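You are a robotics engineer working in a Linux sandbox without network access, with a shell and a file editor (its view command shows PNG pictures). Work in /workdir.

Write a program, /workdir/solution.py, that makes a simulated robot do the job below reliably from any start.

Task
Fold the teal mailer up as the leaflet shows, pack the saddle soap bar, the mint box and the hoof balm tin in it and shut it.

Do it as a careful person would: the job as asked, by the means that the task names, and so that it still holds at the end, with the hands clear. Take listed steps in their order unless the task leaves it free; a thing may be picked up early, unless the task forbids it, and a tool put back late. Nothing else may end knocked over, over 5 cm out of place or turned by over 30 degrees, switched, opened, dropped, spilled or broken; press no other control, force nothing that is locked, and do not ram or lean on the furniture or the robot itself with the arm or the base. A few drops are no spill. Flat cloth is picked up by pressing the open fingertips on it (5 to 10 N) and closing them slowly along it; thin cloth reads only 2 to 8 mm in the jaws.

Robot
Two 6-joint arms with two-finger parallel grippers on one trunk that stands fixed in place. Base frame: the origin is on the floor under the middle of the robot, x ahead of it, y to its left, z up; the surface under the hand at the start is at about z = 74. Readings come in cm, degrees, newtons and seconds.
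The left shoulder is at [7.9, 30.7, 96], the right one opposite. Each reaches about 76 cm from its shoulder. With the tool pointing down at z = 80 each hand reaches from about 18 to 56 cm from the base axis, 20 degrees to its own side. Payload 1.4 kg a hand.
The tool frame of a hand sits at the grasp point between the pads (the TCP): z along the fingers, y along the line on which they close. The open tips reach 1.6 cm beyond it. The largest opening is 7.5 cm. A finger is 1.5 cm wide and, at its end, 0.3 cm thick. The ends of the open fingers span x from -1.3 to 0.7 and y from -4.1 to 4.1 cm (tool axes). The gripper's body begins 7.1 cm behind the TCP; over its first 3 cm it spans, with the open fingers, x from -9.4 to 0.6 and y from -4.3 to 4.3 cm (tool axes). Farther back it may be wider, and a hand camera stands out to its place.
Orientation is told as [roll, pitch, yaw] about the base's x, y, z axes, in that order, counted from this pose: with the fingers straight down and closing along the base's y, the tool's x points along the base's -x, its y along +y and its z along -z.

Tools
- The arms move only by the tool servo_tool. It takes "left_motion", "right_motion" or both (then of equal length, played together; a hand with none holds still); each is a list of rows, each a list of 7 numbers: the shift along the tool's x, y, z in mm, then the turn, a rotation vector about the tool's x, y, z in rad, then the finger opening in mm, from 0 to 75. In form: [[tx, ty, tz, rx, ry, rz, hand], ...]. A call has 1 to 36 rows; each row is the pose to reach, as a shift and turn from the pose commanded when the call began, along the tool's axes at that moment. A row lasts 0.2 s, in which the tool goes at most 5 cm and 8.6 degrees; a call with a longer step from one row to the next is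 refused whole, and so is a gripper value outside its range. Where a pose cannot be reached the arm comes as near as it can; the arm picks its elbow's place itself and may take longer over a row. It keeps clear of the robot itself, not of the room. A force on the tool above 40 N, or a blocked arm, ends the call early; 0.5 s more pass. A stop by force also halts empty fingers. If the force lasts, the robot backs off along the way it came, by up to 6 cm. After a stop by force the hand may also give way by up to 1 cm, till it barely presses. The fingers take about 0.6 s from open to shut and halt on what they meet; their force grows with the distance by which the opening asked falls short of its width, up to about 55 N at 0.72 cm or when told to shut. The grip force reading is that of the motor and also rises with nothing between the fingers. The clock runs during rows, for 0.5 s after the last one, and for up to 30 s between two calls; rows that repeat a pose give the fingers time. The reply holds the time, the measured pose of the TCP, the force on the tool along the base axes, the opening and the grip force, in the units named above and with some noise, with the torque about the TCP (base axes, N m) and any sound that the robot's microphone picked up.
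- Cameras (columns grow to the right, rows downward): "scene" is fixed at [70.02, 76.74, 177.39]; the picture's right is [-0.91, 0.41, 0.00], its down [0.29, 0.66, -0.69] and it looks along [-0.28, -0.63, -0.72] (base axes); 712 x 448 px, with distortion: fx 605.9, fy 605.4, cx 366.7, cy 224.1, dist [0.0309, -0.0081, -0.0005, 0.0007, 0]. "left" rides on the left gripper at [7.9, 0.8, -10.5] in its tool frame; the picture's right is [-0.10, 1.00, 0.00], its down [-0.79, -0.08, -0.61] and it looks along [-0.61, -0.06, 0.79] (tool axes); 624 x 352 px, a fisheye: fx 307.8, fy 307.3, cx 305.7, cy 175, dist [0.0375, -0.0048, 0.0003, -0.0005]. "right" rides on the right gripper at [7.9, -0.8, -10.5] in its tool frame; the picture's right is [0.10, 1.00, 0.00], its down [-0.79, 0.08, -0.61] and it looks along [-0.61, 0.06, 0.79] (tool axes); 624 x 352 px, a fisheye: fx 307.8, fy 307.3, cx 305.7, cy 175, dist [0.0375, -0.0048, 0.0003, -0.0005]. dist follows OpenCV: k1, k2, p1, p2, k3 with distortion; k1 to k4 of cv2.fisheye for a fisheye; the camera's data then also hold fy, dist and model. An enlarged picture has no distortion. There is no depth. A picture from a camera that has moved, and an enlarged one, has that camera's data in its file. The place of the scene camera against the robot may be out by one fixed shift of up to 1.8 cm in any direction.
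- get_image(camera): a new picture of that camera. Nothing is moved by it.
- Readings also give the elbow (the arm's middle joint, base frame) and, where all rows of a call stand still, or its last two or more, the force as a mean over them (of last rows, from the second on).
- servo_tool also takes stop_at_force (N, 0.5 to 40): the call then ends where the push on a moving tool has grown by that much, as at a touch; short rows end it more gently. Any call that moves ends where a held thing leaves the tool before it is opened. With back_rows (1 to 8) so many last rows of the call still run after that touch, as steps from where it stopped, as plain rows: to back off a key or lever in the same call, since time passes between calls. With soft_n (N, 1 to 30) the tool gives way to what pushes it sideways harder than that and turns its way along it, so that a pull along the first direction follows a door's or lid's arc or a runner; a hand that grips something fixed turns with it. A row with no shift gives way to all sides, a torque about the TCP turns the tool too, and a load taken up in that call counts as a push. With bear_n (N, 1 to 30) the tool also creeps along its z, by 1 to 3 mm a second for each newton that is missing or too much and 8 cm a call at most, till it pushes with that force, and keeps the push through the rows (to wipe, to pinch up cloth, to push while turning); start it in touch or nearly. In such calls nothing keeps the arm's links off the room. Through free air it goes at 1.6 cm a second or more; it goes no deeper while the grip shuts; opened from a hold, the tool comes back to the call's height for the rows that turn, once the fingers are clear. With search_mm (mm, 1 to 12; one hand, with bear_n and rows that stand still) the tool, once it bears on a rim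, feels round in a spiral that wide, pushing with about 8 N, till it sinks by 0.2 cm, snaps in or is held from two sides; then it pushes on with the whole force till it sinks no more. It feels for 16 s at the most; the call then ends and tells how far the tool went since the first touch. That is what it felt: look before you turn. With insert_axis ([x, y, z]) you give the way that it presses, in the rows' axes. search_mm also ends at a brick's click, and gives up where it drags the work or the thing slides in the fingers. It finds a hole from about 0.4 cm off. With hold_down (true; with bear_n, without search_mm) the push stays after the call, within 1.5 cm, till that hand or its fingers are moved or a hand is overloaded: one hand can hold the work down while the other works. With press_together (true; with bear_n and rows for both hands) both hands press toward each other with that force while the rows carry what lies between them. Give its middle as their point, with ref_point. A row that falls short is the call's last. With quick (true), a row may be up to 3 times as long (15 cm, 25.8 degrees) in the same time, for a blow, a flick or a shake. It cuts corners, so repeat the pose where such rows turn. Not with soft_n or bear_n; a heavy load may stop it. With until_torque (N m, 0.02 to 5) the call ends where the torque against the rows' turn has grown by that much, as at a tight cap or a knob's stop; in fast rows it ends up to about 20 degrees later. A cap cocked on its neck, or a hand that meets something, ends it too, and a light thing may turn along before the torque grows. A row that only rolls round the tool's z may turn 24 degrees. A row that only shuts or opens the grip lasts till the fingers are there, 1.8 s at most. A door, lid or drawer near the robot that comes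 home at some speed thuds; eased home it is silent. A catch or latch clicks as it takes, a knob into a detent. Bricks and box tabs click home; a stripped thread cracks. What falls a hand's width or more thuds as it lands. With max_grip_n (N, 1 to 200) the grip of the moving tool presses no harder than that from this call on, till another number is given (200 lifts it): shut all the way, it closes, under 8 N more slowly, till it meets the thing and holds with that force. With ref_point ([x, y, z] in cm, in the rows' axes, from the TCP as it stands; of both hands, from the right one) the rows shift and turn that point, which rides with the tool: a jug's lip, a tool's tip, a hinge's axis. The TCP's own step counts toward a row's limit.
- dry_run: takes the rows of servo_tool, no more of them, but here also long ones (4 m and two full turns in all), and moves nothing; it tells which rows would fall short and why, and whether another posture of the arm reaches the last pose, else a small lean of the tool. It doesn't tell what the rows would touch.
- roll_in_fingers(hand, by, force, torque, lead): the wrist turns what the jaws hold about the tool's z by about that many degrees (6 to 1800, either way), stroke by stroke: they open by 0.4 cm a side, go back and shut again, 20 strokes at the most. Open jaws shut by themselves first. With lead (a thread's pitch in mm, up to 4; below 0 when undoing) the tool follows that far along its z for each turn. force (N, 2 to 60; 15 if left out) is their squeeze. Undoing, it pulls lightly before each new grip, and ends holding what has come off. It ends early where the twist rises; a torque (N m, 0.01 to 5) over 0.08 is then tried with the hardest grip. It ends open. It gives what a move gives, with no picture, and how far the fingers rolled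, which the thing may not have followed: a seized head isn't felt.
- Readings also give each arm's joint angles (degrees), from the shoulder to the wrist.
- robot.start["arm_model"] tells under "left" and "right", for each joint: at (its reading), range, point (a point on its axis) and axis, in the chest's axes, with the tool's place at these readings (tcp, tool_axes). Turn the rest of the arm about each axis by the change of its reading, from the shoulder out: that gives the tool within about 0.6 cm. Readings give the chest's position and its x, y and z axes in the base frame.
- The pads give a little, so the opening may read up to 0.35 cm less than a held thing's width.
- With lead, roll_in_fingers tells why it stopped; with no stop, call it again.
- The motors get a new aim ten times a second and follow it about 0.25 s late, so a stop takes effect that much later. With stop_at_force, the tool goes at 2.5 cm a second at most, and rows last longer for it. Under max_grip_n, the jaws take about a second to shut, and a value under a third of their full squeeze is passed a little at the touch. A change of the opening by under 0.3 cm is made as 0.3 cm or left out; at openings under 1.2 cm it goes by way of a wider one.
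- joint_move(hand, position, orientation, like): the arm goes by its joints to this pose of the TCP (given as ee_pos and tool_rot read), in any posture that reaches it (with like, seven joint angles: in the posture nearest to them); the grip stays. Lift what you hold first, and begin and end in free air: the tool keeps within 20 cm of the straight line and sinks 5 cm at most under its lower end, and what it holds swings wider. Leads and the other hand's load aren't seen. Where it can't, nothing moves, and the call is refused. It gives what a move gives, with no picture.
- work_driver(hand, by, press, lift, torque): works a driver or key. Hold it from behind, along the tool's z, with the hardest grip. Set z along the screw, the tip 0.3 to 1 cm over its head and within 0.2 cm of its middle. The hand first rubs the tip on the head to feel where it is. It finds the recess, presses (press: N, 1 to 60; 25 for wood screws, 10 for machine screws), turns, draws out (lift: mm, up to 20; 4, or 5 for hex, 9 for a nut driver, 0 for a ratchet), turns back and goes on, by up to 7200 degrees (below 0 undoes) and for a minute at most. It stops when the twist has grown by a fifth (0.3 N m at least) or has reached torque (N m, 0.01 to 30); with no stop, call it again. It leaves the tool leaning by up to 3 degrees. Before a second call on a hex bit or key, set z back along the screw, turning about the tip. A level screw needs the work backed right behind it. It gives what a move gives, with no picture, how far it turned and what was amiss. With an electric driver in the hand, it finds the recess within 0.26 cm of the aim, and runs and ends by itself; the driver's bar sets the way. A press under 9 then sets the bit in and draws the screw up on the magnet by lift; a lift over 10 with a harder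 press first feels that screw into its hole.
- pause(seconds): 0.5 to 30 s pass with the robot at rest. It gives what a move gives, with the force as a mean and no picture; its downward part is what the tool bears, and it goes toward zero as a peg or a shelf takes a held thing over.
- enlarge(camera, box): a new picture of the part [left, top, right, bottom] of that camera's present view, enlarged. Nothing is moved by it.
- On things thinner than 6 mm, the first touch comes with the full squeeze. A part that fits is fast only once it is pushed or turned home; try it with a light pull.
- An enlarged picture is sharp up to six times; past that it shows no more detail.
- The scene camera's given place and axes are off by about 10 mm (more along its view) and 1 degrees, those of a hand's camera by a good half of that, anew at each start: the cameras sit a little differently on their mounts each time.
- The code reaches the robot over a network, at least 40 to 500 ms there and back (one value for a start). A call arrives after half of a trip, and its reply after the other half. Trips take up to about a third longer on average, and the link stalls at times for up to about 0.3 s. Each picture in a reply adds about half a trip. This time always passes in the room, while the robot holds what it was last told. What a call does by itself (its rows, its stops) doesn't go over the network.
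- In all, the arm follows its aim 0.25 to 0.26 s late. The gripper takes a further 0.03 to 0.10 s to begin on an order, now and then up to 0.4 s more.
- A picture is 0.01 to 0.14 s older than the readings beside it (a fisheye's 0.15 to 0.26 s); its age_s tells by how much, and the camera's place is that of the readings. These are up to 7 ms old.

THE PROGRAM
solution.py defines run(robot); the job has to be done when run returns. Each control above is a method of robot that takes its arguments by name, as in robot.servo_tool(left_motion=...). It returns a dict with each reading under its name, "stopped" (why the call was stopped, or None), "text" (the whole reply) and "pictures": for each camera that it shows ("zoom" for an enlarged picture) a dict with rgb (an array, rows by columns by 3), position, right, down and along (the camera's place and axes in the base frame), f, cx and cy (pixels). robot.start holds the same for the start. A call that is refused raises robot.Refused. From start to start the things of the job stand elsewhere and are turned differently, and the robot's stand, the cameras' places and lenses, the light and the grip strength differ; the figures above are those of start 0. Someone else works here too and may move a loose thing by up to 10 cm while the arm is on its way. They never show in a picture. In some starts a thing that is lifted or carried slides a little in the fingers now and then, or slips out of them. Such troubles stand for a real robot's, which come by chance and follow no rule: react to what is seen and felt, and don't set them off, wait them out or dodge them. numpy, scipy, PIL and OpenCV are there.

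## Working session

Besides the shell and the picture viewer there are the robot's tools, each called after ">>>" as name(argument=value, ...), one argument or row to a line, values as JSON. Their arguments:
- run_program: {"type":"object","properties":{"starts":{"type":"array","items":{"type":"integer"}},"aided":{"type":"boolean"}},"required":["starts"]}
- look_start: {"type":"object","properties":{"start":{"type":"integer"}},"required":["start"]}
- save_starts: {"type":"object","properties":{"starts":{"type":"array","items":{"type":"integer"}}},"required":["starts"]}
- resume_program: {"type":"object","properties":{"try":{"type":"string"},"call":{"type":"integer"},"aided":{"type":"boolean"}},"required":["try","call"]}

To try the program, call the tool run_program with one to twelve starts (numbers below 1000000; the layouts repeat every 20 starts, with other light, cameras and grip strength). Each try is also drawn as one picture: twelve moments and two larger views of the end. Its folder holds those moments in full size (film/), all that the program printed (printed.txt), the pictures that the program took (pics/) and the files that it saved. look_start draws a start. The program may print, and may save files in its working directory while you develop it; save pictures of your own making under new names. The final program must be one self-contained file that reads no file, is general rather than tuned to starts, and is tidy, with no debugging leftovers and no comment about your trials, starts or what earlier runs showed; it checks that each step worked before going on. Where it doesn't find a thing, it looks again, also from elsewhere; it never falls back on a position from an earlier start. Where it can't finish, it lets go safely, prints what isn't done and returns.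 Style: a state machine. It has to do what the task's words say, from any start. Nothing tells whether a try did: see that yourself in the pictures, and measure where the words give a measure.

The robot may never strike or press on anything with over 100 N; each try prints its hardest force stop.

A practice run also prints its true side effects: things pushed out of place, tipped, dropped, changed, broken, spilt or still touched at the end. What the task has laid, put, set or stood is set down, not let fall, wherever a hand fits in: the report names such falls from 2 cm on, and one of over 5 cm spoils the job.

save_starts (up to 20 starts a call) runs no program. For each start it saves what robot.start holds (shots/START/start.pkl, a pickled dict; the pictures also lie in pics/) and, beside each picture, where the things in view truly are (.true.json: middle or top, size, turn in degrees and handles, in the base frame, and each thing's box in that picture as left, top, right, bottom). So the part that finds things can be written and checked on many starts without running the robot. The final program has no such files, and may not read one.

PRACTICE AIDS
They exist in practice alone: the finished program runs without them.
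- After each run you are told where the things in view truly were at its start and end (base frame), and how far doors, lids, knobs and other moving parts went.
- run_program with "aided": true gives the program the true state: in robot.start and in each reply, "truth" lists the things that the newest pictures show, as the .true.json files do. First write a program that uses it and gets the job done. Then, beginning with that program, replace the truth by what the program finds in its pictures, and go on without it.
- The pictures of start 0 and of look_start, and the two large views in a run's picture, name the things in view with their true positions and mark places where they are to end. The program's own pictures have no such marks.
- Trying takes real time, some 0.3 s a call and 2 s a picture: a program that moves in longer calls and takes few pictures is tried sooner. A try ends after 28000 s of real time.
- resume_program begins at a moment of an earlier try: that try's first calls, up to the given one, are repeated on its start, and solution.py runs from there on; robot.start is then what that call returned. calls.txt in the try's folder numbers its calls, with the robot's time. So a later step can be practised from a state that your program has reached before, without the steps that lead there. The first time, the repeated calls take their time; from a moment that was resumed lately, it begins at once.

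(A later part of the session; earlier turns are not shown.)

>>> run_program(
  starts=[104,105,106,107,108,109,110,111,112,113,114,115],
)

```text
start 104: the program ran to its end; ended at 1215 s after 450 calls; force stops 0; side effects: none; picture: runs/137_start104/film.png
truly, at the start (base frame, cm): teal mailer middle [28.5, 1.9, 74.1], turned -127.0 degrees; saddle soap bar middle [53.1, 22.9, 74.9], turned -68.0 degrees; teal mailer inside top [28.8, 1.6, 74.3], turned -127.0 degrees; mint box middle [24.1, 24.9, 74.8], turned -44.0 degrees; hoof balm tin middle [42.1, -35.9, 74.9], turned -6.0 degrees; teal mailer left wall top middle [38.1, 14.6, 74.1], turned to -0.0 degrees (shut 90.0, open 0.0); teal mailer left inner wall middle [40.2, 17.3, 74.1], turned to -0.0 degrees (shut 90.0, open 0.0); teal mailer left outer wall middle [36.0, 11.8, 74.1], turned to -0.0 degrees (shut 90.0, open 0.0); teal mailer left front ear middle [28.7, 15.8, 74.1], turned to -0.0 degrees (shut 90.0, open 0.0); teal mailer left back ear middle [41.8, 5.9, 74.1], turned to 0.0 degrees (shut 90.0, open 0.0); teal mailer right back ear middle [28.2, -12.0, 74.1], turned to 0.0 degrees (shut 90.0, open 0.0); teal mailer front wall middle [21.9, 6.9, 74.1], turned to 0.0 degrees (shut 90.0, open 0.0); teal mailer right lid wing middle [35.3, -16.4, 74.1], turned to 0.0 degrees (shut 90.0, open 0.0); teal mailer back wall middle [35.1, -3.1, 74.1], turned to -0.0 degrees (shut 90.0, open 0.0); teal mailer right outer wall middle [21.0, -8.1, 74.1], turned to -0.0 degrees (shut 90.0, open 0.0); teal mailer right wall top middle [18.9, -10.9, 74.1], turned to -0.0 degrees (shut 90.0, open 0.0)
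truly, at the end (base frame, cm): teal mailer right wall top middle [38.8, -9.8, 80.5], turned to 81.7 degrees (shut 90.0, open 0.0); teal mailer left wall top middle [39.2, 8.3, 80.5], turned to 80.6 degrees (shut 90.0, open 0.0); teal mailer right outer wall middle [38.8, -10.1, 77.3], turned to 89.6 degrees (shut 90.0, open 0.0); teal mailer right inner wall middle [38.8, -9.4, 77.5], turned to 97.6 degrees (shut 90.0, open 0.0); teal mailer left lid wing middle [39.3, 7.3, 77.9], turned to 93.6 degrees (shut 90.0, open 0.0); teal mailer left outer wall middle [39.2, 8.6, 77.3], turned to 89.6 degrees (shut 90.0, open 0.0); teal mailer left inner wall middle [39.2, 7.9, 77.5], turned to 98.6 degrees (shut 90.0, open 0.0); teal mailer lid middle [39.0, -0.7, 80.2], turned to 91.4 degrees (shut 90.0, open 0.0); teal mailer front wall middle [33.8, -0.6, 77.3], turned to 89.2 degrees (shut 90.0, open 0.0); mailer leaflet middle [73.5, -11.6, 87.3], turned -93.0 degrees
truly, parts that move: teal mailer left wall top turns from 90 (shut) to 0 (open) degrees: -0 at the start, -0 to 99.3 on the way, 80.6 at the end; teal mailer left inner wall turns from 90 (shut) to 0 (open) degrees: -0 at the start, -0 to 103.3 on the way, 98.6 at the end; teal mailer left outer wall turns from 90 (shut) to 0 (open) degrees: -0 at the start, -0 to 90.6 on the way, 89.6 at the end; teal mailer left front ear turns from 90 (shut) to 0 (open) degrees: -0 at the start, -35 to 166.4 on the way, 89.5 at the end; teal mailer left back ear turns from 90 (shut) to 0 (open) degrees: 0 at the start, -73.2 to 170.9 on the way, 89.5 at the end; teal mailer right back ear turns from 90 (shut) to 0 (open) degrees: 0 at the start, -73.2 to 153.3 on the way, 89.5 at the end; teal mailer front wall turns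 from 90 (shut) to 0 (open) degrees: 0 at the start, 0 to 148.7 on the way, 89.2 at the end; teal mailer right lid wing turns from 90 (shut) to 0 (open) degrees: 0 at the start, 0 to 166.1 on the way, 90.1 at the end
survey
shift
shift
calibrate
crease
back wall
shift
front wall
ears left
back upright
ears right
back upright
side right
shift
side left
pack saddle soap bar
pack mint box
pack hoof balm tin
tuck
wing right
wing right
square wing left
square wing right
close
The mailer is folded, packed and shut.

start 105: the program ran to its end; ended at 1397 s after 477 calls; force stops 0; side effects: none; picture: runs/137_start105/film.png
truly, at the start (base frame, cm): teal mailer middle [28.3, 13.3, 74.1], turned -108.0 degrees; saddle soap bar middle [25.3, 42.3, 74.9], turned 120.0 degrees; teal mailer inside top [28.7, 13.2, 74.3], turned -108.0 degrees; mint box middle [46.2, 44.2, 74.8], turned 177.0 degrees; hoof balm tin middle [38.7, -12.9, 74.9], turned -73.0 degrees; teal mailer right outer wall middle [24.4, 1.4, 74.1], turned to -0.0 degrees (shut 90.0, open 0.0); teal mailer right wall top middle [23.3, -1.9, 74.1], turned to -0.0 degrees (shut 90.0, open 0.0); teal mailer right back ear middle [32.6, 0.0, 74.1], turned to 0.0 degrees (shut 90.0, open 0.0); teal mailer right inner wall middle [22.3, -5.1, 74.1], turned to -0.0 degrees (shut 90.0, open 0.0); teal mailer right front ear middle [17.1, 5.2, 74.1], turned to -0.0 degrees (shut 90.0, open 0.0); teal mailer back wall middle [36.2, 10.7, 74.1], turned to -0.0 degrees (shut 90.0, open 0.0); teal mailer right lid wing middle [40.6, -1.9, 74.1], turned to 0.0 degrees (shut 90.0, open 0.0); teal mailer front wall middle [20.5, 15.9, 74.1], turned to 0.0 degrees (shut 90.0, open 0.0);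 teal mailer left front ear middle [24.1, 26.5, 74.1], turned to -0.0 degrees (shut 90.0, open 0.0); teal mailer left wall top middle [33.4, 28.5, 74.1], turned to -0.0 degrees (shut 90.0, open 0.0); teal mailer left outer wall middle [32.3, 25.2, 74.1], turned to -0.0 degrees (shut 90.0, open 0.0)
truly, at the end (base frame, cm): teal mailer right wall top middle [39.1, -9.1, 80.5], turned to 80.7 degrees (shut 90.0, open 0.0); teal mailer left wall top middle [39.4, 8.9, 80.5], turned to 81.2 degrees (shut 90.0, open 0.0); teal mailer right lid wing middle [39.2, -8.4, 77.9], turned to 89.1 degrees (shut 90.0, open 0.0); teal mailer right outer wall middle [39.1, -9.5, 77.3], turned to 89.6 degrees (shut 90.0, open 0.0); teal mailer right inner wall middle [39.1, -8.8, 77.5], turned to 98.6 degrees (shut 90.0, open 0.0); teal mailer left lid wing middle [39.5, 8.0, 77.9], turned to 92.1 degrees (shut 90.0, open 0.0); teal mailer left outer wall middle [39.4, 9.2, 77.3], turned to 89.6 degrees (shut 90.0, open 0.0); teal mailer left inner wall middle [39.4, 8.5, 77.5], turned to 98.0 degrees (shut 90.0, open 0.0); teal mailer lid middle [39.2, -0.1, 80.2], turned to 91.4 degrees (shut 90.0, open 0.0); teal mailer front wall middle [34.0, 0.0, 77.3], turned to 89.2 degrees (shut 90.0, open 0.0); teal mailer back wall middle [44.3, -0.2, 77.3], turned to 91.2 degrees (shut 90.0, open 0.0); mailer leaflet middle [73.8, 5.1, 87.3], turned -91.0 degrees
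truly, parts that move: teal mailer right outer wall turns from 90 (shut) to 0 (open) degrees: -0 at the start, -0 to 90.5 on the way, 89.6 at the end; teal mailer right wall top turns from 90 (shut) to 0 (open) degrees: -0 at the start, -0 to 98.5 on the way, 80.7 at the end; teal mailer right back ear turns from 90 (shut) to 0 (open) degrees: 0 at the start, -52.6 to 149.8 on the way, 89.5 at the end; teal mailer right inner wall turns from 90 (shut) to 0 (open) degrees: -0 at the start, -0 to 103.5 on the way, 98.6 at the end; teal mailer right front ear turns from 90 (shut) to 0 (open) degrees: -0 at the start, -33.6 to 161.6 on the way, 89.5 at the end; teal mailer back wall turns from 90 (shut) to 0 (open) degrees: -0 at the start, -0.2 to 153.5 on the way, 91.2 at the end; teal mailer right lid wing turns from 90 (shut) to 0 (open) degrees: 0 at the start, 0 to 165.1 on the way, 89.1 at the end; teal mailer front wall turns from 90 (shut) to 0 (open) degrees: 0 at the start, 0 to 148.4 on the way, 89.2 at the end
survey
park hoof balm tin
shift
shift
calibrate
shift
crease
shift
back wall
front wall
ears left
back upright
ears right
back upright
side right
shift
side left
pack saddle soap bar
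pack mint box
pack hoof balm tin
tuck
shift
wing left
wing right
square wing left
square wing right
close
The mailer is folded, packed and shut.

start 106: the program ran to its end; ended at 1186 s after 433 calls; force stops 0; side effects: none; picture: runs/137_start106/film.png
truly, at the start (base frame, cm): teal mailer middle [37.4, 12.2, 74.1], turned -78.0 degrees; saddle soap bar middle [50.7, 35.1, 74.9], turned -104.0 degrees; teal mailer inside top [37.8, 12.3, 74.3], turned -78.0 degrees; mint box middle [44.7, 51.2, 74.8], turned -71.0 degrees; hoof balm tin middle [58.2, -5.8, 74.9], turned -14.0 degrees; teal mailer left inner wall middle [33.3, 31.2, 74.1], turned to -0.0 degrees (shut 90.0, open 0.0); teal mailer left front ear middle [27.1, 21.5, 74.1], turned to -0.0 degrees (shut 90.0, open 0.0); teal mailer left wall top middle [34.1, 27.9, 74.1], turned to -0.0 degrees (shut 90.0, open 0.0); teal mailer left outer wall middle [34.8, 24.4, 74.1], turned to -0.0 degrees (shut 90.0, open 0.0); teal mailer left back ear middle [43.0, 24.9, 74.1], turned to 0.0 degrees (shut 90.0, open 0.0); teal mailer front wall middle [29.3, 10.5, 74.1], turned to 0.0 degrees (shut 90.0, open 0.0); teal mailer back wall middle [45.6, 14.0, 74.1], turned to -0.0 degrees (shut 90.0, open 0.0); teal mailer left lid wing middle [51.3, 26.0, 74.1], turned to 0.0 degrees (shut 90.0, open 0.0); teal mailer right inner wall middle [41.5, -6.7, 74.1], turned to -0.0 degrees (shut 90.0, open 0.0); teal mailer right front ear middle [31.8, -0.5, 74.1], turned to -0.0 degrees (shut 90.0, open 0.0); teal mailer lid middle [53.5, 15.7, 74.1], turned to -0.0 degrees (shut 90.0, open 0.0)
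truly, at the end (base frame, cm): teal mailer right wall top middle [39.3, -9.8, 80.5], turned to 80.9 degrees (shut 90.0, open 0.0); teal mailer left wall top middle [39.8, 8.2, 80.5], turned to 81.2 degrees (shut 90.0, open 0.0); teal mailer right lid wing middle [39.4, -9.0, 77.9], turned to 90.7 degrees (shut 90.0, open 0.0); teal mailer right outer wall middle [39.3, -10.2, 77.3], turned to 89.6 degrees (shut 90.0, open 0.0); teal mailer right inner wall middle [39.3, -9.4, 77.5], turned to 98.4 degrees (shut 90.0, open 0.0); teal mailer left lid wing middle [39.9, 7.4, 77.9], turned to 90.1 degrees (shut 90.0, open 0.0); teal mailer left outer wall middle [39.8, 8.5, 77.3], turned to 89.6 degrees (shut 90.0, open 0.0); teal mailer left inner wall middle [39.7, 7.8, 77.5], turned to 98.0 degrees (shut 90.0, open 0.0); teal mailer lid middle [39.5, -0.8, 80.2], turned to 91.4 degrees (shut 90.0, open 0.0); teal mailer front wall middle [34.3, -0.7, 77.3], turned to 89.2 degrees (shut 90.0, open 0.0); teal mailer tuck flap middle [34.6, -0.7, 77.2], turned to 88.2 degrees (shut 90.0, open 0.0); teal mailer back wall middle [44.6, -0.9, 77.3], turned to 91.2 degrees (shut 90.0, open 0.0)
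truly, parts that move: teal mailer left inner wall turns from 90 (shut) to 0 (open) degrees: -0 at the start, -0 to 100.7 on the way, 98 at the end; teal mailer left front ear turns from 90 (shut) to 0 (open) degrees: -0 at the start, -46.2 to 167.7 on the way, 89.5 at the end; teal mailer left wall top turns from 90 (shut) to 0 (open) degrees: -0 at the start, -0 to 99.2 on the way, 81.2 at the end; teal mailer left outer wall turns from 90 (shut) to 0 (open) degrees: -0 at the start, -0 to 90.5 on the way, 89.6 at the end; teal mailer left back ear turns from 90 (shut) to 0 (open) degrees: 0 at the start, -68.6 to 164.6 on the way, 89.5 at the end; teal mailer front wall turns from 90 (shut) to 0 (open) degrees: 0 at the start, 0 to 151.6 on the way, 89.2 at the end; teal mailer back wall turns from 90 (shut) to 0 (open) degrees: -0 at the start, -0.1 to 158.3 on the way, 91.2 at the end; teal mailer left lid wing turns from 90 (shut) to 0 (open) degrees: 0 at the start, -2.3 to 172 on the way, 90.1 at the end
survey
park hoof balm tin
shift
shift
calibrate
crease
back wall
front wall
ears left
back upright
ears right
back upright
side right
side left
shift
pack saddle soap bar
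pack mint box
pack hoof balm tin
tuck
wing right
square wing left
square wing right
close
The mailer is folded, packed and shut.

start 107: the program ran to its end; ended at 1431 s after 496 calls; force stops 0; side effects: none; picture: runs/137_start107/film.png
truly, at the start (base frame, cm): teal mailer middle [38.3, -1.0, 74.1], turned -90.0 degrees; saddle soap bar middle [64.7, 21.2, 74.9], turned -48.0 degrees; teal mailer inside top [38.7, -1.0, 74.3], turned -90.0 degrees; mint box middle [52.5, 30.1, 74.8], turned 78.0 degrees; hoof balm tin middle [36.5, -51.7, 74.9], turned 162.0 degrees; teal mailer right front ear middle [30.0, -12.2, 74.1], turned to -0.0 degrees (shut 90.0, open 0.0); teal mailer right outer wall middle [38.2, -13.5, 74.1], turned to -0.0 degrees (shut 90.0, open 0.0); teal mailer right wall top middle [38.2, -17.0, 74.1], turned to -0.0 degrees (shut 90.0, open 0.0); teal mailer front wall middle [30.0, -1.0, 74.1], turned to 0.0 degrees (shut 90.0, open 0.0); teal mailer right inner wall middle [38.2, -20.4, 74.1], turned to -0.0 degrees (shut 90.0, open 0.0); teal mailer right back ear middle [46.4, -12.3, 74.1], turned to 0.0 degrees (shut 90.0, open 0.0); teal mailer back wall middle [46.6, -1.0, 74.1], turned to -0.0 degrees (shut 90.0, open 0.0); teal mailer left front ear middle [30.2, 10.3, 74.1], turned to -0.0 degrees (shut 90.0, open 0.0); teal mailer right lid wing middle [54.6, -11.6, 74.1], turned to 0.0 degrees (shut 90.0, open 0.0); teal mailer left outer wall middle [38.3, 11.5, 74.1], turned to -0.0 degrees (shut 90.0, open 0.0); teal mailer lid middle [54.7, -1.1, 74.1], turned to -0.0 degrees (shut 90.0, open 0.0)
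truly, at the end (base frame, cm): teal mailer left wall top middle [38.8, 8.5, 80.5], turned to 81.0 degrees (shut 90.0, open 0.0); teal mailer right wall top middle [38.4, -9.5, 80.5], turned to 81.0 degrees (shut 90.0, open 0.0); teal mailer left outer wall middle [38.9, 8.8, 77.3], turned to 89.6 degrees (shut 90.0, open 0.0); teal mailer right lid wing middle [38.5, -8.8, 77.9], turned to 89.1 degrees (shut 90.0, open 0.0); teal mailer left inner wall middle [38.8, 8.1, 77.5], turned to 98.2 degrees (shut 90.0, open 0.0); teal mailer right outer wall middle [38.4, -9.9, 77.3], turned to 89.6 degrees (shut 90.0, open 0.0); teal mailer right inner wall middle [38.4, -9.2, 77.5], turned to 98.3 degrees (shut 90.0, open 0.0); teal mailer lid middle [38.6, -0.5, 80.2], turned to 91.4 degrees (shut 90.0, open 0.0); teal mailer front wall middle [33.4, -0.4, 77.3], turned to 89.2 degrees (shut 90.0, open 0.0)
truly, parts that move: teal mailer right front ear turns from 90 (shut) to 0 (open) degrees: -0 at the start, -32.5 to 167.1 on the way, 89.5 at the end; teal mailer right outer wall turns from 90 (shut) to 0 (open) degrees: -0 at the start, -0 to 90.5 on the way, 89.6 at the end; teal mailer right wall top turns from 90 (shut) to 0 (open) degrees: -0 at the start, -0 to 99.4 on the way, 81 at the end; teal mailer front wall turns from 90 (shut) to 0 (open) degrees: 0 at the start, 0 to 148.2 on the way, 89.2 at the end; teal mailer right inner wall turns from 90 (shut) to 0 (open) degrees: -0 at the start, -0 to 105.9 on the way, 98.3 at the end; teal mailer right back ear turns from 90 (shut) to 0 (open) degrees: 0 at the start, -68.3 to 151.7 on the way, 89.5 at the end; teal mailer back wall turns from 90 (shut) to 0 (open) degrees: -0 at the start, -0.2 to 158.2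 on the way, 91.2 at the end; teal mailer left front ear turns from 90 (shut) to 0 (open) degrees: -0 at the start, -32.5 to 172 on the way, 89.5 at the end
survey
calibrate
crease
back wall
front wall
ears left
back upright
ears right
back upright
ears right
back upright
side right
shift
side left
pack saddle soap bar
pack mint box
pack hoof balm tin
tuck
shift
tuck
wing right
wing right
shift
square wing left
square wing right
close
The mailer is folded, packed and shut.

start 108: the program ran to its end; ended at 1575 s after 505 calls; force stops 0; side effects: none; picture: runs/137_start108/film.png
truly, at the start (base frame, cm): teal mailer middle [35.4, -6.7, 74.1], turned -123.0 degrees; saddle soap bar middle [54.4, 21.2, 74.9], turned -51.0 degrees; teal mailer inside top [35.7, -6.9, 74.3], turned -123.0 degrees; mint box middle [29.9, 14.4, 74.8], turned 143.0 degrees; hoof balm tin middle [47.3, -35.0, 74.9], turned -69.0 degrees; teal mailer right back ear middle [36.1, -20.6, 74.1], turned to 0.0 degrees (shut 90.0, open 0.0); teal mailer left front ear middle [34.7, 7.2, 74.1], turned to -0.0 degrees (shut 90.0, open 0.0); teal mailer right outer wall middle [28.6, -17.1, 74.1], turned to -0.0 degrees (shut 90.0, open 0.0); teal mailer back wall middle [42.4, -11.2, 74.1], turned to -0.0 degrees (shut 90.0, open 0.0); teal mailer right wall top middle [26.7, -20.1, 74.1], turned to -0.0 degrees (shut 90.0, open 0.0); teal mailer right lid wing middle [43.4, -24.5, 74.1], turned to 0.0 degrees (shut 90.0, open 0.0); teal mailer right inner wall middle [24.8, -22.9, 74.1], turned to -0.0 degrees (shut 90.0, open 0.0); teal mailer left outer wall middle [42.3, 3.8, 74.1], turned to -0.0 degrees (shut 90.0, open 0.0); teal mailer lid middle [49.2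, -15.7, 74.1], turned to -0.0 degrees (shut 90.0, open 0.0); teal mailer left wall top middle [44.2, 6.7, 74.1], turned to -0.0 degrees (shut 90.0, open 0.0); teal mailer right front ear middle [22.4, -11.6, 74.1], turned to -0.0 degrees (shut 90.0, open 0.0)
truly, at the end (base frame, cm): teal mailer left wall top middle [40.3, 7.9, 80.5], turned to 79.8 degrees (shut 90.0, open 0.0); teal mailer right wall top middle [39.9, -10.1, 80.5], turned to 80.3 degrees (shut 90.0, open 0.0); teal mailer left lid wing middle [40.4, 7.0, 77.9], turned to 91.8 degrees (shut 90.0, open 0.0); teal mailer left outer wall middle [40.3, 8.3, 77.3], turned to 89.6 degrees (shut 90.0, open 0.0); teal mailer left inner wall middle [40.3, 7.6, 77.5], turned to 99.4 degrees (shut 90.0, open 0.0); teal mailer right outer wall middle [39.9, -10.4, 77.3], turned to 89.6 degrees (shut 90.0, open 0.0); teal mailer right inner wall middle [39.9, -9.7, 77.5], turned to 99.0 degrees (shut 90.0, open 0.0); teal mailer lid middle [40.1, -1.1, 80.2], turned to 91.4 degrees (shut 90.0, open 0.0); teal mailer front wall middle [34.9, -1.0, 77.3], turned to 89.2 degrees (shut 90.0, open 0.0); mailer leaflet middle [74.2, 1.5, 87.3], turned -86.0 degrees
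truly, parts that move: teal mailer right back ear turns from 90 (shut) to 0 (open) degrees: 0 at the start, -72.1 to 152 on the way, 89.5 at the end; teal mailer left front ear turns from 90 (shut) to 0 (open) degrees: -0 at the start, -43.5 to 165.7 on the way, 89.5 at the end; teal mailer right outer wall turns from 90 (shut) to 0 (open) degrees: -0 at the start, -0 to 90.4 on the way, 89.6 at the end; teal mailer back wall turns from 90 (shut) to 0 (open) degrees: -0 at the start, -0.1 to 159.3 on the way, 91.2 at the end; teal mailer right wall top turns from 90 (shut) to 0 (open) degrees: -0 at the start, -0 to 99.6 on the way, 80.3 at the end; teal mailer right lid wing turns from 90 (shut) to 0 (open) degrees: 0 at the start, 0 to 165.3 on the way, 90.4 at the end; teal mailer right inner wall turns from 90 (shut) to 0 (open) degrees: -0 at the start, -0 to 105 on the way, 99 at the end; teal mailer left outer wall turns from 90 (shut) to 0 (open) degrees: -0 at the start, -0 to 90.7 on the way, 89.6 at the end
survey
park mint box
  setback: stopped in row 1 (left hand): the held thing left the tool; the commanded pose is now the measured one
look
park mint box
shift
shift
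calibrate
crease
back wall
shift
front wall
ears left
back upright
ears right
back upright
side right
shift
side left
  setback: the inner wall did not roll over
look
side left
shift
pack saddle soap bar
pack mint box
pack hoof balm tin
tuck
wing right
wing right
square wing left
square wing right
close
The mailer is folded, packed and shut.

start 109: the program ran to its end; ended at 1436 s after 467 calls; force stops 0; side effects: none; picture: runs/137_start109/film.png
truly, at the start (base frame, cm): teal mailer middle [38.8, -2.6, 74.1], turned -107.0 degrees; saddle soap bar middle [60.5, 23.1, 74.9], turned -99.0 degrees; teal mailer inside top [39.2, -2.7, 74.3], turned -107.0 degrees; mint box middle [33.8, 27.1, 74.8], turned 114.0 degrees; hoof balm tin middle [32.7, -38.5, 74.9], turned -66.0 degrees; teal mailer right wall top middle [34.1, -17.9, 74.1], turned to -0.0 degrees (shut 90.0, open 0.0); teal mailer right outer wall middle [35.1, -14.6, 74.1], turned to -0.0 degrees (shut 90.0, open 0.0); teal mailer right inner wall middle [33.1, -21.2, 74.1], turned to -0.0 degrees (shut 90.0, open 0.0); teal mailer left front ear middle [34.3, 10.5, 74.1], turned to -0.0 degrees (shut 90.0, open 0.0); teal mailer right back ear middle [43.3, -15.8, 74.1], turned to 0.0 degrees (shut 90.0, open 0.0); teal mailer left inner wall middle [44.4, 15.9, 74.1], turned to -0.0 degrees (shut 90.0, open 0.0); teal mailer left wall top middle [43.4, 12.7, 74.1], turned to -0.0 degrees (shut 90.0, open 0.0); teal mailer right front ear middle [27.7, -11.0, 74.1], turned to -0.0 degrees (shut 90.0, open 0.0); teal mailer left outer wall middle [42.4, 9.3, 74.1], turned to -0.0 degrees (shut 90.0, open 0.0); teal mailer right lid wing middle [51.4, -17.5, 74.1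], turned to 0.0 degrees (shut 90.0, open 0.0); teal mailer back wall middle [46.7, -5.1, 74.1], turned to -0.0 degrees (shut 90.0, open 0.0)
truly, at the end (base frame, cm): teal mailer left wall top middle [40.3, 9.6, 80.5], turned to 80.5 degrees (shut 90.0, open 0.0); teal mailer right wall top middle [40.9, -8.5, 80.5], turned to 80.9 degrees (shut 90.0, open 0.0); teal mailer right lid wing middle [41.0, -7.7, 77.9], turned to 89.1 degrees (shut 90.0, open 0.0); teal mailer left lid wing middle [40.5, 8.6, 77.9], turned to 92.6 degrees (shut 90.0, open 0.0); teal mailer left outer wall middle [40.3, 9.9, 77.3], turned to 89.6 degrees (shut 90.0, open 0.0); teal mailer right outer wall middle [40.9, -8.8, 77.3], turned to 89.6 degrees (shut 90.0, open 0.0); teal mailer left inner wall middle [40.3, 9.2, 77.5], turned to 98.8 degrees (shut 90.0, open 0.0); teal mailer right inner wall middle [40.9, -8.1, 77.5], turned to 98.3 degrees (shut 90.0, open 0.0); teal mailer lid middle [40.6, 0.5, 80.2], turned to 91.5 degrees (shut 90.0, open 0.0); teal mailer front wall middle [35.4, 0.4, 77.3], turned to 89.2 degrees (shut 90.0, open 0.0); teal mailer back wall middle [45.7, 0.7, 77.3], turned to 91.2 degrees (shut 90.0, open 0.0)
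truly, parts that move: teal mailer right wall top turns from 90 (shut) to 0 (open) degrees: -0 at the start, -0 to 99.4 on the way, 80.9 at the end; teal mailer right outer wall turns from 90 (shut) to 0 (open) degrees: -0 at the start, -0 to 90.4 on the way, 89.6 at the end; teal mailer right inner wall turns from 90 (shut) to 0 (open) degrees: -0 at the start, -0 to 104.4 on the way, 98.3 at the end; teal mailer left front ear turns from 90 (shut) to 0 (open) degrees: -0 at the start, -42 to 166.8 on the way, 89.5 at the end; teal mailer right back ear turns from 90 (shut) to 0 (open) degrees: 0 at the start, -71.2 to 155.6 on the way, 89.5 at the end; teal mailer left inner wall turns from 90 (shut) to 0 (open) degrees: -0 at the start, -0 to 103.7 on the way, 98.8 at the end; teal mailer left wall top turns from 90 (shut) to 0 (open) degrees: -0 at the start, -0 to 99.3 on the way, 80.5 at the end; teal mailer right front ear turns from 90 (shut) to 0 (open) degrees: -0 at the start, -42 to 170.9 on the way, 89.5 at the end
survey
park mint box
shift
shift
calibrate
crease
back wall
shift
front wall
ears left
back upright
ears right
back upright
side right
shift
side left
pack saddle soap bar
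pack mint box
pack hoof balm tin
tuck
shift
wing right
wing right
square wing left
square wing right
close
The mailer is folded, packed and shut.

start 110: the program ran to its end; ended at 1566 s after 557 calls; force stops 2, the hardest at 40 N; side effects: none; picture: runs/137_start110/film.png
truly, at the start (base frame, cm): teal mailer middle [37.2, 0.3, 74.1], turned -128.0 degrees; saddle soap bar middle [48.9, 30.4, 74.9], turned 56.0 degrees; teal mailer inside top [37.5, 0.1, 74.3], turned -128.0 degrees; mint box middle [60.0, 27.3, 74.8], turned 177.0 degrees; hoof balm tin middle [60.9, -21.6, 74.9], turned 68.0 degrees; teal mailer right outer wall middle [29.5, -9.5, 74.1], turned to -0.0 degrees (shut 90.0, open 0.0); teal mailer right wall top middle [27.3, -12.2, 74.1], turned to -0.0 degrees (shut 90.0, open 0.0); teal mailer right front ear middle [23.8, -3.5, 74.1], turned to -0.0 degrees (shut 90.0, open 0.0); teal mailer right inner wall middle [25.2, -14.9, 74.1], turned to -0.0 degrees (shut 90.0, open 0.0); teal mailer right back ear middle [36.7, -13.5, 74.1], turned to 0.0 degrees (shut 90.0, open 0.0); teal mailer front wall middle [30.7, 5.5, 74.1], turned to 0.0 degrees (shut 90.0, open 0.0); teal mailer back wall middle [43.7, -4.8, 74.1], turned to -0.0 degrees (shut 90.0, open 0.0); teal mailer right lid wing middle [43.6, -18.1, 74.1], turned to 0.0 degrees (shut 90.0, open 0.0); teal mailer lid middle [50.1, -9.8, 74.1], turned to -0.0 degrees (shut 90.0, open 0.0); teal mailer left front ear middle [37.8, 14.2, 74.1], turned to -0.0 degrees (shut 90.0, open 0.0); teal mailer left outer wall middle [45.0, 10.2, 74.1], turned to -0.0 degrees (shut 90.0, open 0.0)
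truly, at the end (base frame, cm): teal mailer right wall top middle [40.7, -7.9, 80.5], turned to 81.6 degrees (shut 90.0, open 0.0); teal mailer left wall top middle [40.1, 10.2, 80.5], turned to 80.4 degrees (shut 90.0, open 0.0); teal mailer right outer wall middle [40.7, -8.2, 77.3], turned to 89.6 degrees (shut 90.0, open 0.0); teal mailer right inner wall middle [40.7, -7.5, 77.5], turned to 97.7 degrees (shut 90.0, open 0.0); teal mailer left lid wing middle [40.3, 9.3, 77.9], turned to 91.7 degrees (shut 90.0, open 0.0); teal mailer left outer wall middle [40.1, 10.5, 77.3], turned to 89.6 degrees (shut 90.0, open 0.0); teal mailer left inner wall middle [40.1, 9.8, 77.5], turned to 98.8 degrees (shut 90.0, open 0.0); teal mailer lid middle [40.4, 1.2, 80.2], turned to 91.4 degrees (shut 90.0, open 0.0); teal mailer front wall middle [35.2, 1.0, 77.3], turned to 89.2 degrees (shut 90.0, open 0.0)
truly, parts that move: teal mailer right outer wall turns from 90 (shut) to 0 (open) degrees: -0 at the start, -0 to 90.5 on the way, 89.6 at the end; teal mailer right wall top turns from 90 (shut) to 0 (open) degrees: -0 at the start, -0 to 98.1 on the way, 81.6 at the end; teal mailer right front ear turns from 90 (shut) to 0 (open) degrees: -0 at the start, -5.1 to 156.3 on the way, 89.5 at the end; teal mailer right inner wall turns from 90 (shut) to 0 (open) degrees: -0 at the start, -0 to 99.7 on the way, 97.7 at the end; teal mailer right back ear turns from 90 (shut) to 0 (open) degrees: 0 at the start, -68 to 159.5 on the way, 89.5 at the end; teal mailer front wall turns from 90 (shut) to 0 (open) degrees: 0 at the start, 0 to 136.5 on the way, 89.2 at the end; teal mailer back wall turns from 90 (shut) to 0 (open) degrees: -0 at the start, -0.2 to 158.2 on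 the way, 91.2 at the end; teal mailer right lid wing turns from 90 (shut) to 0 (open) degrees: 0 at the start, 0 to 167.8 on the way, 90.1 at the end
survey
park hoof balm tin
shift
shift
calibrate
crease
back wall
shift
front wall
  setback: stopped in row 8 (left hand): the force on the tool passed its limit at 40 N (the readings are from after the stop); the commanded pose is now the measured one
look
front wall
  setback: stopped in row 5 (left hand): the force on the tool passed its limit at 40 N (the readings are from after the stop); the commanded pose is now the measured one
look
shift
ears left
back upright
ears left
back upright
ears left
back upright
ears right
back upright
side right
shift
side left
pack saddle soap bar
pack mint box
pack hoof balm tin
pack hoof balm tin
tuck
wing right
wing right
square wing left
square wing right
close
The mailer is folded, packed and shut.

start 111: the program ran to its end; ended at 1237 s after 449 calls; force stops 0; side effects: none; picture: runs/137_start111/film.png
truly, at the start (base frame, cm): teal mailer middle [31.3, 6.3, 74.1], turned -56.0 degrees; saddle soap bar middle [34.2, 30.8, 74.9], turned 131.0 degrees; teal mailer inside top [31.7, 6.5, 74.3], turned -56.0 degrees; mint box middle [54.5, 30.1, 74.8], turned 165.0 degrees; hoof balm tin middle [41.6, -27.8, 74.9], turned -82.0 degrees; teal mailer left back ear middle [31.9, 20.2, 74.1], turned to 0.0 degrees (shut 90.0, open 0.0); teal mailer left lid wing middle [39.2, 24.2, 74.1], turned to 0.0 degrees (shut 90.0, open 0.0); teal mailer left outer wall middle [24.4, 16.7, 74.1], turned to -0.0 degrees (shut 90.0, open 0.0); teal mailer left wall top middle [22.5, 19.6, 74.1], turned to -0.0 degrees (shut 90.0, open 0.0); teal mailer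 right front ear middle [30.8, -7.6, 74.1], turned to -0.0 degrees (shut 90.0, open 0.0); teal mailer back wall middle [38.3, 10.9, 74.1], turned to -0.0 degrees (shut 90.0, open 0.0); teal mailer front wall middle [24.5, 1.7, 74.1], turned to 0.0 degrees (shut 90.0, open 0.0); teal mailer lid middle [45.0, 15.5, 74.1], turned to -0.0 degrees (shut 90.0, open 0.0); teal mailer left inner wall middle [20.6, 22.4, 74.1], turned to -0.0 degrees (shut 90.0, open 0.0); teal mailer right outer wall middle [38.3, -4.1, 74.1], turned to -0.0 degrees (shut 90.0, open 0.0); teal mailer tuck flap middle [51.5, 19.8, 74.1], turned to -0.0 degrees (shut 90.0, open 0.0)
truly, at the end (base frame, cm): teal mailer right wall top middle [39.0, -9.9, 80.5], turned to 79.8 degrees (shut 90.0, open 0.0); teal mailer left wall top middle [40.2, 8.1, 80.5], turned to 81.1 degrees (shut 90.0, open 0.0); teal mailer right lid wing middle [39.2, -9.1, 77.9], turned to 89.1 degrees (shut 90.0, open 0.0); teal mailer right outer wall middle [39.0, -10.2, 77.3], turned to 89.6 degrees (shut 90.0, open 0.0); teal mailer right inner wall middle [39.0, -9.5, 77.5], turned to 99.5 degrees (shut 90.0, open 0.0); teal mailer left lid wing middle [40.3, 7.3, 77.9], turned to 89.3 degrees (shut 90.0, open 0.0); teal mailer left outer wall middle [40.2, 8.4, 77.3], turned to 89.6 degrees (shut 90.0, open 0.0); teal mailer left inner wall middle [40.2, 7.7, 77.5], turned to 98.1 degrees (shut 90.0, open 0.0); teal mailer lid middle [39.6, -0.9, 80.2], turned to 91.4 degrees (shut 90.0, open 0.0); teal mailer front wall middle [34.4, -0.6, 77.3], turned to 89.2 degrees (shut 90.0, open 0.0); teal mailer tuck flap middle [34.7, -0.6, 77.2], turned to 88.2 degrees (shut 90.0, open 0.0); teal mailer back wall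 middle [44.7, -1.3, 77.3], turned to 91.2 degrees (shut 90.0, open 0.0); mailer leaflet middle [73.5, 5.6, 87.3], turned -87.0 degrees
truly, parts that move: teal mailer left back ear turns from 90 (shut) to 0 (open) degrees: 0 at the start, -52.6 to 165.6 on the way, 89.5 at the end; teal mailer left lid wing turns from 90 (shut) to 0 (open) degrees: 0 at the start, 0 to 170 on the way, 89.3 at the end; teal mailer left outer wall turns from 90 (shut) to 0 (open) degrees: -0 at the start, -0 to 90.6 on the way, 89.6 at the end; teal mailer left wall top turns from 90 (shut) to 0 (open) degrees: -0 at the start, -0 to 98.6 on the way, 81.1 at the end; teal mailer right front ear turns from 90 (shut) to 0 (open) degrees: -0 at the start, -50.4 to 171.6 on the way, 89.5 at the end; teal mailer back wall turns from 90 (shut) to 0 (open) degrees: -0 at the start, -0.2 to 153.5 on the way, 91.2 at the end; teal mailer front wall turns from 90 (shut) to 0 (open) degrees: 0 at the start, 0 to 152.7 on the way, 89.2 at the end; teal mailer lid turns from 90 (shut) to 0 (open) degrees: -0 at the start, -80.8 to 91.5 on the way, 91.4 at the end
survey
park saddle soap bar
park hoof balm tin
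shift
calibrate
crease
shift
back wall
front wall
ears left
back upright
ears right
back upright
side right
shift
side left
pack saddle soap bar
pack mint box
pack hoof balm tin
tuck
wing right
square wing left
square wing right
close
The mailer is folded, packed and shut.

start 112: the program ran to its end; ended at 1230 s after 446 calls; force stops 0; side effects: none; picture: runs/137_start112/film.png
truly, at the start (base frame, cm): teal mailer middle [38.3, -12.6, 74.1], turned -62.0 degrees; saddle soap bar middle [57.2, 18.7, 74.9], turned -99.0 degrees; teal mailer inside top [38.7, -12.4, 74.3], turned -62.0 degrees; mint box middle [29.7, 22.5, 74.8], turned -146.0 degrees; hoof balm tin middle [38.4, -44.5, 74.9], turned 70.0 degrees; teal mailer left inner wall middle [29.2, 4.5, 74.1], turned to -0.0 degrees (shut 90.0, open 0.0); teal mailer front wall middle [31.0, -16.5, 74.1], turned to 0.0 degrees (shut 90.0, open 0.0); teal mailer left wall top middle [30.8, 1.5, 74.1], turned to -0.0 degrees (shut 90.0, open 0.0); teal mailer right front ear middle [36.4, -26.3, 74.1], turned to -0.0 degrees (shut 90.0, open 0.0); teal mailer left outer wall middle [32.4, -1.6, 74.1], turned to -0.0 degrees (shut 90.0, open 0.0); teal mailer left front ear middle [25.8, -6.5, 74.1], turned to -0.0 degrees (shut 90.0, open 0.0); teal mailer right outer wall middle [44.2, -23.6, 74.1], turned to -0.0 degrees (shut 90.0, open 0.0); teal mailer right wall top middle [45.9, -26.7, 74.1], turned to -0.0 degrees (shut 90.0, open 0.0); teal mailer left back ear middle [40.2, 1.2, 74.1], turned to 0.0 degrees (shut 90.0, open 0.0); teal mailer back wall middle [45.7, -8.6, 74.1], turned to -0.0 degrees (shut 90.0, open 0.0); teal mailer right inner wall middle [47.5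, -29.7, 74.1], turned to -0.0 degrees (shut 90.0, open 0.0)
truly, at the end (base frame, cm): teal mailer right wall top middle [39.4, -8.5, 80.5], turned to 79.9 degrees (shut 90.0, open 0.0); teal mailer left wall top middle [39.0, 9.5, 80.5], turned to 81.0 degrees (shut 90.0, open 0.0); teal mailer right outer wall middle [39.4, -8.9, 77.3], turned to 89.6 degrees (shut 90.0, open 0.0); teal mailer right inner wall middle [39.4, -8.2, 77.5], turned to 99.3 degrees (shut 90.0, open 0.0); teal mailer left lid wing middle [39.2, 8.7, 77.9], turned to 90.6 degrees (shut 90.0, open 0.0); teal mailer left outer wall middle [39.0, 9.8, 77.3], turned to 89.6 degrees (shut 90.0, open 0.0); teal mailer left inner wall middle [39.0, 9.1, 77.5], turned to 98.3 degrees (shut 90.0, open 0.0); teal mailer lid middle [39.2, 0.5, 80.2], turned to 91.4 degrees (shut 90.0, open 0.0); teal mailer front wall middle [34.0, 0.4, 77.3], turned to 89.2 degrees (shut 90.0, open 0.0); mailer leaflet middle [77.9, -3.8, 87.3], turned -91.0 degrees
truly, parts that move: teal mailer left inner wall turns from 90 (shut) to 0 (open) degrees: -0 at the start, -0 to 106.6 on the way, 98.3 at the end; teal mailer front wall turns from 90 (shut) to 0 (open) degrees: 0 at the start, 0 to 149.8 on the way, 89.2 at the end; teal mailer left wall top turns from 90 (shut) to 0 (open) degrees: -0 at the start, -0 to 99.6 on the way, 81 at the end; teal mailer right front ear turns from 90 (shut) to 0 (open) degrees: -0 at the start, -39.5 to 170.7 on the way, 89.5 at the end; teal mailer left outer wall turns from 90 (shut) to 0 (open) degrees: -0 at the start, -0 to 90.5 on the way, 89.6 at the end; teal mailer left front ear turns from 90 (shut) to 0 (open) degrees: -0 at the start, -39.5 to 165.7 on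 the way, 89.5 at the end; teal mailer right outer wall turns from 90 (shut) to 0 (open) degrees: -0 at the start, -0.1 to 90.7 on the way, 89.6 at the end; teal mailer right wall top turns from 90 (shut) to 0 (open) degrees: -0 at the start, -0 to 89.8 on the way, 79.9 at the end
survey
park saddle soap bar
park mint box
shift
shift
calibrate
crease
back wall
front wall
ears left
back upright
ears right
back upright
side right
shift
side left
pack saddle soap bar
pack mint box
pack hoof balm tin
tuck
shift
wing right
close
The mailer is folded, packed and shut.

start 113: the program ran to its end; ended at 1050 s after 319 calls; force stops 0; side effects: none; picture: runs/137_start113/film.png
truly, at the start (base frame, cm): teal mailer middle [46.1, -6.3, 74.1], turned -85.0 degrees; saddle soap bar middle [61.1, 27.3, 74.9], turned 45.0 degrees; teal mailer inside top [46.5, -6.3, 74.3], turned -85.0 degrees; mint box middle [44.0, 29.5, 74.8], turned -121.0 degrees; hoof balm tin middle [54.3, -38.4, 74.9], turned 53.0 degrees; teal mailer front wall middle [37.9, -7.0, 74.1], turned to 0.0 degrees (shut 90.0, open 0.0); teal mailer right front ear middle [38.9, -18.2, 74.1], turned to -0.0 degrees (shut 90.0, open 0.0); teal mailer left front ear middle [37.0, 4.2, 74.1], turned to -0.0 degrees (shut 90.0, open 0.0); teal mailer right outer wall middle [47.1, -18.7, 74.1], turned to -0.0 degrees (shut 90.0, open 0.0); teal mailer right wall top middle [47.4, -22.2, 74.1], turned to -0.0 degrees (shut 90.0, open 0.0); teal mailer right inner wall middle [47.7, -25.6, 74.1], turned to -0.0 degrees (shut 90.0, open 0.0); teal mailer left outer wall middle [45.0, 6.2, 74.1], turned to -0.0 degrees (shut 90.0, open 0.0); teal mailer back wall middle [54.4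, -5.6, 74.1], turned to -0.0 degrees (shut 90.0, open 0.0); teal mailer right back ear middle [55.2, -16.8, 74.1], turned to 0.0 degrees (shut 90.0, open 0.0); teal mailer left wall top middle [44.7, 9.6, 74.1], turned to -0.0 degrees (shut 90.0, open 0.0); teal mailer left back ear middle [53.3, 5.6, 74.1], turned to 0.0 degrees (shut 90.0, open 0.0)
truly, at the end (base frame, cm): teal mailer middle [40.7, -0.1, 74.1], turned -89.0 degrees; saddle soap bar middle [61.1, 27.3, 74.9], turned 45.0 degrees; teal mailer inside top [41.1, -0.1, 74.3], turned -89.0 degrees; mint box middle [46.6, 35.2, 74.8], turned -172.0 degrees; hoof balm tin middle [54.3, -38.4, 74.9], turned 53.0 degrees; teal mailer right inner wall middle [40.9, -10.3, 80.7], turned to 66.1 degrees (shut 90.0, open 0.0); teal mailer right wall top middle [40.9, -13.3, 79.5], turned to 44.4 degrees (shut 90.0, open 0.0); teal mailer left front ear middle [37.6, 8.6, 77.2], turned to 96.1 degrees (shut 90.0, open 0.0); teal mailer right front ear middle [38.0, -9.2, 77.2], turned to 89.5 degrees (shut 90.0, open 0.0); teal mailer left lid wing middle [50.3, 10.6, 83.8], turned to 1.0 degrees (shut 90.0, open 0.0); teal mailer right outer wall middle [40.9, -11.4, 76.6], turned to 51.8 degrees (shut 90.0, open 0.0); teal mailer right lid wing middle [50.5, -10.4, 84.0], turned to 8.8 degrees (shut 90.0, open 0.0); teal mailer left back ear middle [43.9, 8.8, 77.5], turned to 93.5 degrees (shut 90.0, open 0.0); teal mailer right back ear middle [44.2, -9.2, 77.5], turned to 86.7 degrees (shut 90.0, open 0.0); teal mailer left wall top middle [40.4, 15.9, 74.2], turned to 0.1 degrees (shut 90.0, open 0.0); teal mailer left outer wall middle [40.5, 12.4, 74.2], turned to 0.1 degrees (shut 90.0, open 0.0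)
truly, parts that move: teal mailer front wall turns from 90 (shut) to 0 (open) degrees: 0 at the start, 0 to 150.5 on the way, 89.6 at the end; teal mailer right front ear turns from 90 (shut) to 0 (open) degrees: -0 at the start, -41.9 to 161.3 on the way, 89.5 at the end; teal mailer left front ear turns from 90 (shut) to 0 (open) degrees: -0 at the start, -41.9 to 165.2 on the way, 96.1 at the end; teal mailer right outer wall turns from 90 (shut) to 0 (open) degrees: -0 at the start, -0 to 90.5 on the way, 51.8 at the end; teal mailer right wall top turns from 90 (shut) to 0 (open) degrees: -0 at the start, -0 to 80.3 on the way, 44.4 at the end; teal mailer right inner wall turns from 90 (shut) to 0 (open) degrees: -0 at the start, -0 to 114.9 on the way, 66.1 at the end; teal mailer left outer wall turns from 90 (shut) to 0 (open) degrees: -0 at the start, -0 to 5.2 on the way, 0.1 at the end; teal mailer back wall turns from 90 (shut) to 0 (open) degrees: -0 at the start, -0.2 to 147.3 on the way, 81.1 at the end
survey
park mint box
shift
calibrate
crease
back wall
front wall
ears left
back upright
ears right
back upright
side right
side right
side right
shift
side right
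Not done: the step "side right" and what follows it.

start 114: the program ran to its end; ended at 1303 s after 462 calls; force stops 0; side effects: none; picture: runs/137_start114/film.png
truly, at the start (base frame, cm): teal mailer middle [25.6, 11.7, 74.1], turned -61.0 degrees; saddle soap bar middle [40.1, 39.2, 74.9], turned 44.0 degrees; teal mailer inside top [25.9, 11.9, 74.3], turned -61.0 degrees; mint box middle [56.0, 42.5, 74.8], turned -89.0 degrees; hoof balm tin middle [21.3, -24.8, 74.9], turned -38.0 degrees; teal mailer right outer wall middle [31.6, 0.7, 74.1], turned to -0.0 degrees (shut 90.0, open 0.0); teal mailer right front ear middle [23.9, -2.1, 74.1], turned to -0.0 degrees (shut 90.0, open 0.0); teal mailer right wall top middle [33.3, -2.3, 74.1], turned to -0.0 degrees (shut 90.0, open 0.0); teal mailer right inner wall middle [34.9, -5.3, 74.1], turned to -0.0 degrees (shut 90.0, open 0.0); teal mailer front wall middle [18.3, 7.7, 74.1], turned to 0.0 degrees (shut 90.0, open 0.0); teal mailer right back ear middle [38.1, 5.8, 74.1], turned to 0.0 degrees (shut 90.0, open 0.0); teal mailer back wall middle [32.8, 15.7, 74.1], turned to -0.0 degrees (shut 90.0, open 0.0); teal mailer right lid wing middle [45.0, 10.4, 74.1], turned to 0.0 degrees (shut 90.0, open 0.0); teal mailer lid middle [39.9, 19.6, 74.1], turned to -0.0 degrees (shut 90.0, open 0.0); teal mailer left outer wall middle [19.5, 22.6, 74.1], turned to -0.0 degrees (shut 90.0, open 0.0); teal mailer left back ear middle [27.2, 25.5, 74.1], turned to 0.0 degrees (shut 90.0, open 0.0)
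truly, at the end (base frame, cm): teal mailer right wall top middle [38.1, -8.8, 80.5], turned to 80.1 degrees (shut 90.0, open 0.0); teal mailer left wall top middle [37.8, 9.2, 80.5], turned to 80.9 degrees (shut 90.0, open 0.0); teal mailer right outer wall middle [38.1, -9.1, 77.3], turned to 89.6 degrees (shut 90.0, open 0.0); teal mailer left lid wing middle [38.0, 8.4, 77.9], turned to 90.1 degrees (shut 90.0, open 0.0); teal mailer right inner wall middle [38.1, -8.4, 77.5], turned to 99.1 degrees (shut 90.0, open 0.0); teal mailer left outer wall middle [37.8, 9.6, 77.3], turned to 89.6 degrees (shut 90.0, open 0.0); teal mailer left inner wall middle [37.8, 8.9, 77.5], turned to 98.4 degrees (shut 90.0, open 0.0); teal mailer lid middle [38.0, 0.2, 80.2], turned to 91.4 degrees (shut 90.0, open 0.0); teal mailer front wall middle [32.8, 0.1, 77.3], turned to 89.2 degrees (shut 90.0, open 0.0); teal mailer tuck flap middle [33.1, 0.1, 77.2], turned to 88.2 degrees (shut 90.0, open 0.0); teal mailer back wall middle [43.1, 0.3, 77.3], turned to 91.2 degrees (shut 90.0, open 0.0); mailer leaflet middle [71.1, 12.8, 87.3], turned -91.0 degrees
truly, parts that move: teal mailer right outer wall turns from 90 (shut) to 0 (open) degrees: -0 at the start, -0 to 90.6 on the way, 89.6 at the end; teal mailer right front ear turns from 90 (shut) to 0 (open) degrees: -0 at the start, -36.2 to 166.3 on the way, 89.5 at the end; teal mailer right wall top turns from 90 (shut) to 0 (open) degrees: -0 at the start, -0 to 98.9 on the way, 80.1 at the end; teal mailer right inner wall turns from 90 (shut) to 0 (open) degrees: -0 at the start, -0 to 104.2 on the way, 99.1 at the end; teal mailer front wall turns from 90 (shut) to 0 (open) degrees: 0 at the start, 0 to 149 on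 the way, 89.2 at the end; teal mailer right back ear turns from 90 (shut) to 0 (open) degrees: 0 at the start, -57.9 to 154.4 on the way, 89.5 at the end; teal mailer back wall turns from 90 (shut) to 0 (open) degrees: -0 at the start, -0.2 to 155 on the way, 91.2 at the end; teal mailer right lid wing turns from 90 (shut) to 0 (open) degrees: 0 at the start, 0 to 156.2 on the way, 90.6 at the end
survey
shift
calibrate
crease
shift
back wall
front wall
ears left
back upright
ears right
back upright
ears right
back upright
side right
shift
side left
pack saddle soap bar
pack mint box
pack hoof balm tin
tuck
shift
wing right
square wing left
close
The mailer is folded, packed and shut.

start 115: the program ran to its end; ended at 1298 s after 476 calls; force stops 0; side effects: none; picture: runs/137_start115/film.png
truly, at the start (base frame, cm): teal mailer middle [41.1, -5.1, 74.1], turned -107.0 degrees; saddle soap bar middle [51.4, 27.9, 74.9], turned -77.0 degrees; teal mailer inside top [41.5, -5.3, 74.3], turned -107.0 degrees; mint box middle [31.2, 31.8, 74.8], turned -25.0 degrees; hoof balm tin middle [59.9, -30.1, 74.9], turned 177.0 degrees; teal mailer right outer wall middle [37.4, -17.1, 74.1], turned to -0.0 degrees (shut 90.0, open 0.0); teal mailer right wall top middle [36.4, -20.4, 74.1], turned to -0.0 degrees (shut 90.0, open 0.0); teal mailer right inner wall middle [35.4, -23.7, 74.1], turned to -0.0 degrees (shut 90.0, open 0.0); teal mailer right front ear middle [30.0, -13.5, 74.1], turned to -0.0 degrees (shut 90.0, open 0.0); teal mailer left front ear middle [36.6, 8.0, 74.1], turned to -0.0 degrees (shut 90.0, open 0.0); teal mailer right back ear middle [45.5, -18.3, 74.1], turned to 0.0 degrees (shut 90.0, open 0.0); teal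 mailer left inner wall middle [46.8, 13.4, 74.1], turned to -0.0 degrees (shut 90.0, open 0.0); teal mailer left wall top middle [45.8, 10.1, 74.1], turned to -0.0 degrees (shut 90.0, open 0.0); teal mailer left outer wall middle [44.8, 6.8, 74.1], turned to -0.0 degrees (shut 90.0, open 0.0); teal mailer front wall middle [33.2, -2.7, 74.1], turned to 0.0 degrees (shut 90.0, open 0.0); teal mailer back wall middle [49.0, -7.6, 74.1], turned to -0.0 degrees (shut 90.0, open 0.0)
truly, at the end (base frame, cm): teal mailer left wall top middle [39.3, 10.0, 80.5], turned to 83.0 degrees (shut 90.0, open 0.0); teal mailer right wall top middle [39.7, -8.0, 80.5], turned to 80.7 degrees (shut 90.0, open 0.0); teal mailer left lid wing middle [39.5, 9.1, 77.9], turned to 92.0 degrees (shut 90.0, open 0.0); teal mailer right lid wing middle [39.8, -7.3, 77.9], turned to 89.1 degrees (shut 90.0, open 0.0); teal mailer left outer wall middle [39.3, 10.3, 77.3], turned to 89.6 degrees (shut 90.0, open 0.0); teal mailer right outer wall middle [39.7, -8.4, 77.3], turned to 89.6 degrees (shut 90.0, open 0.0); teal mailer left inner wall middle [39.3, 9.6, 77.5], turned to 96.3 degrees (shut 90.0, open 0.0); teal mailer right inner wall middle [39.7, -7.7, 77.5], turned to 98.6 degrees (shut 90.0, open 0.0); teal mailer lid middle [39.5, 1.0, 80.2], turned to 91.4 degrees (shut 90.0, open 0.0); teal mailer front wall middle [34.3, 0.9, 77.3], turned to 89.2 degrees (shut 90.0, open 0.0)
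truly, parts that move: teal mailer right outer wall turns from 90 (shut) to 0 (open) degrees: -0 at the start, -0 to 90.5 on the way, 89.6 at the end; teal mailer right wall top turns from 90 (shut) to 0 (open) degrees: -0 at the start, -0 to 99.4 on the way, 80.7 at the end; teal mailer right inner wall turns from 90 (shut) to 0 (open) degrees: -0 at the start, -0 to 104.2 on the way, 98.6 at the end; teal mailer right front ear turns from 90 (shut) to 0 (open) degrees: -0 at the start, -39.2 to 172 on the way, 89.5 at the end; teal mailer left front ear turns from 90 (shut) to 0 (open) degrees: -0 at the start, -39.2 to 164.8 on the way, 89.5 at the end; teal mailer right back ear turns from 90 (shut) to 0 (open) degrees: 0 at the start, -71.1 to 153.2 on the way, 89.5 at the end; teal mailer left inner wall turns from 90 (shut) to 0 (open) degrees: -0 at the start, -0 to 107.6 on the way, 96.3 at the end; teal mailer left wall top turns from 90 (shut) to 0 (open) degrees: -0 at the start, -0 to 99.3 on the way, 83 at the end
survey
park mint box
shift
shift
calibrate
crease
back wall
shift
front wall
ears left
back upright
ears right
back upright
side right
shift
side left
lock left
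pack saddle soap bar
pack mint box
pack hoof balm tin
tuck
shift
wing right
wing right
square wing left
square wing right
close
The mailer is folded, packed and shut.
```

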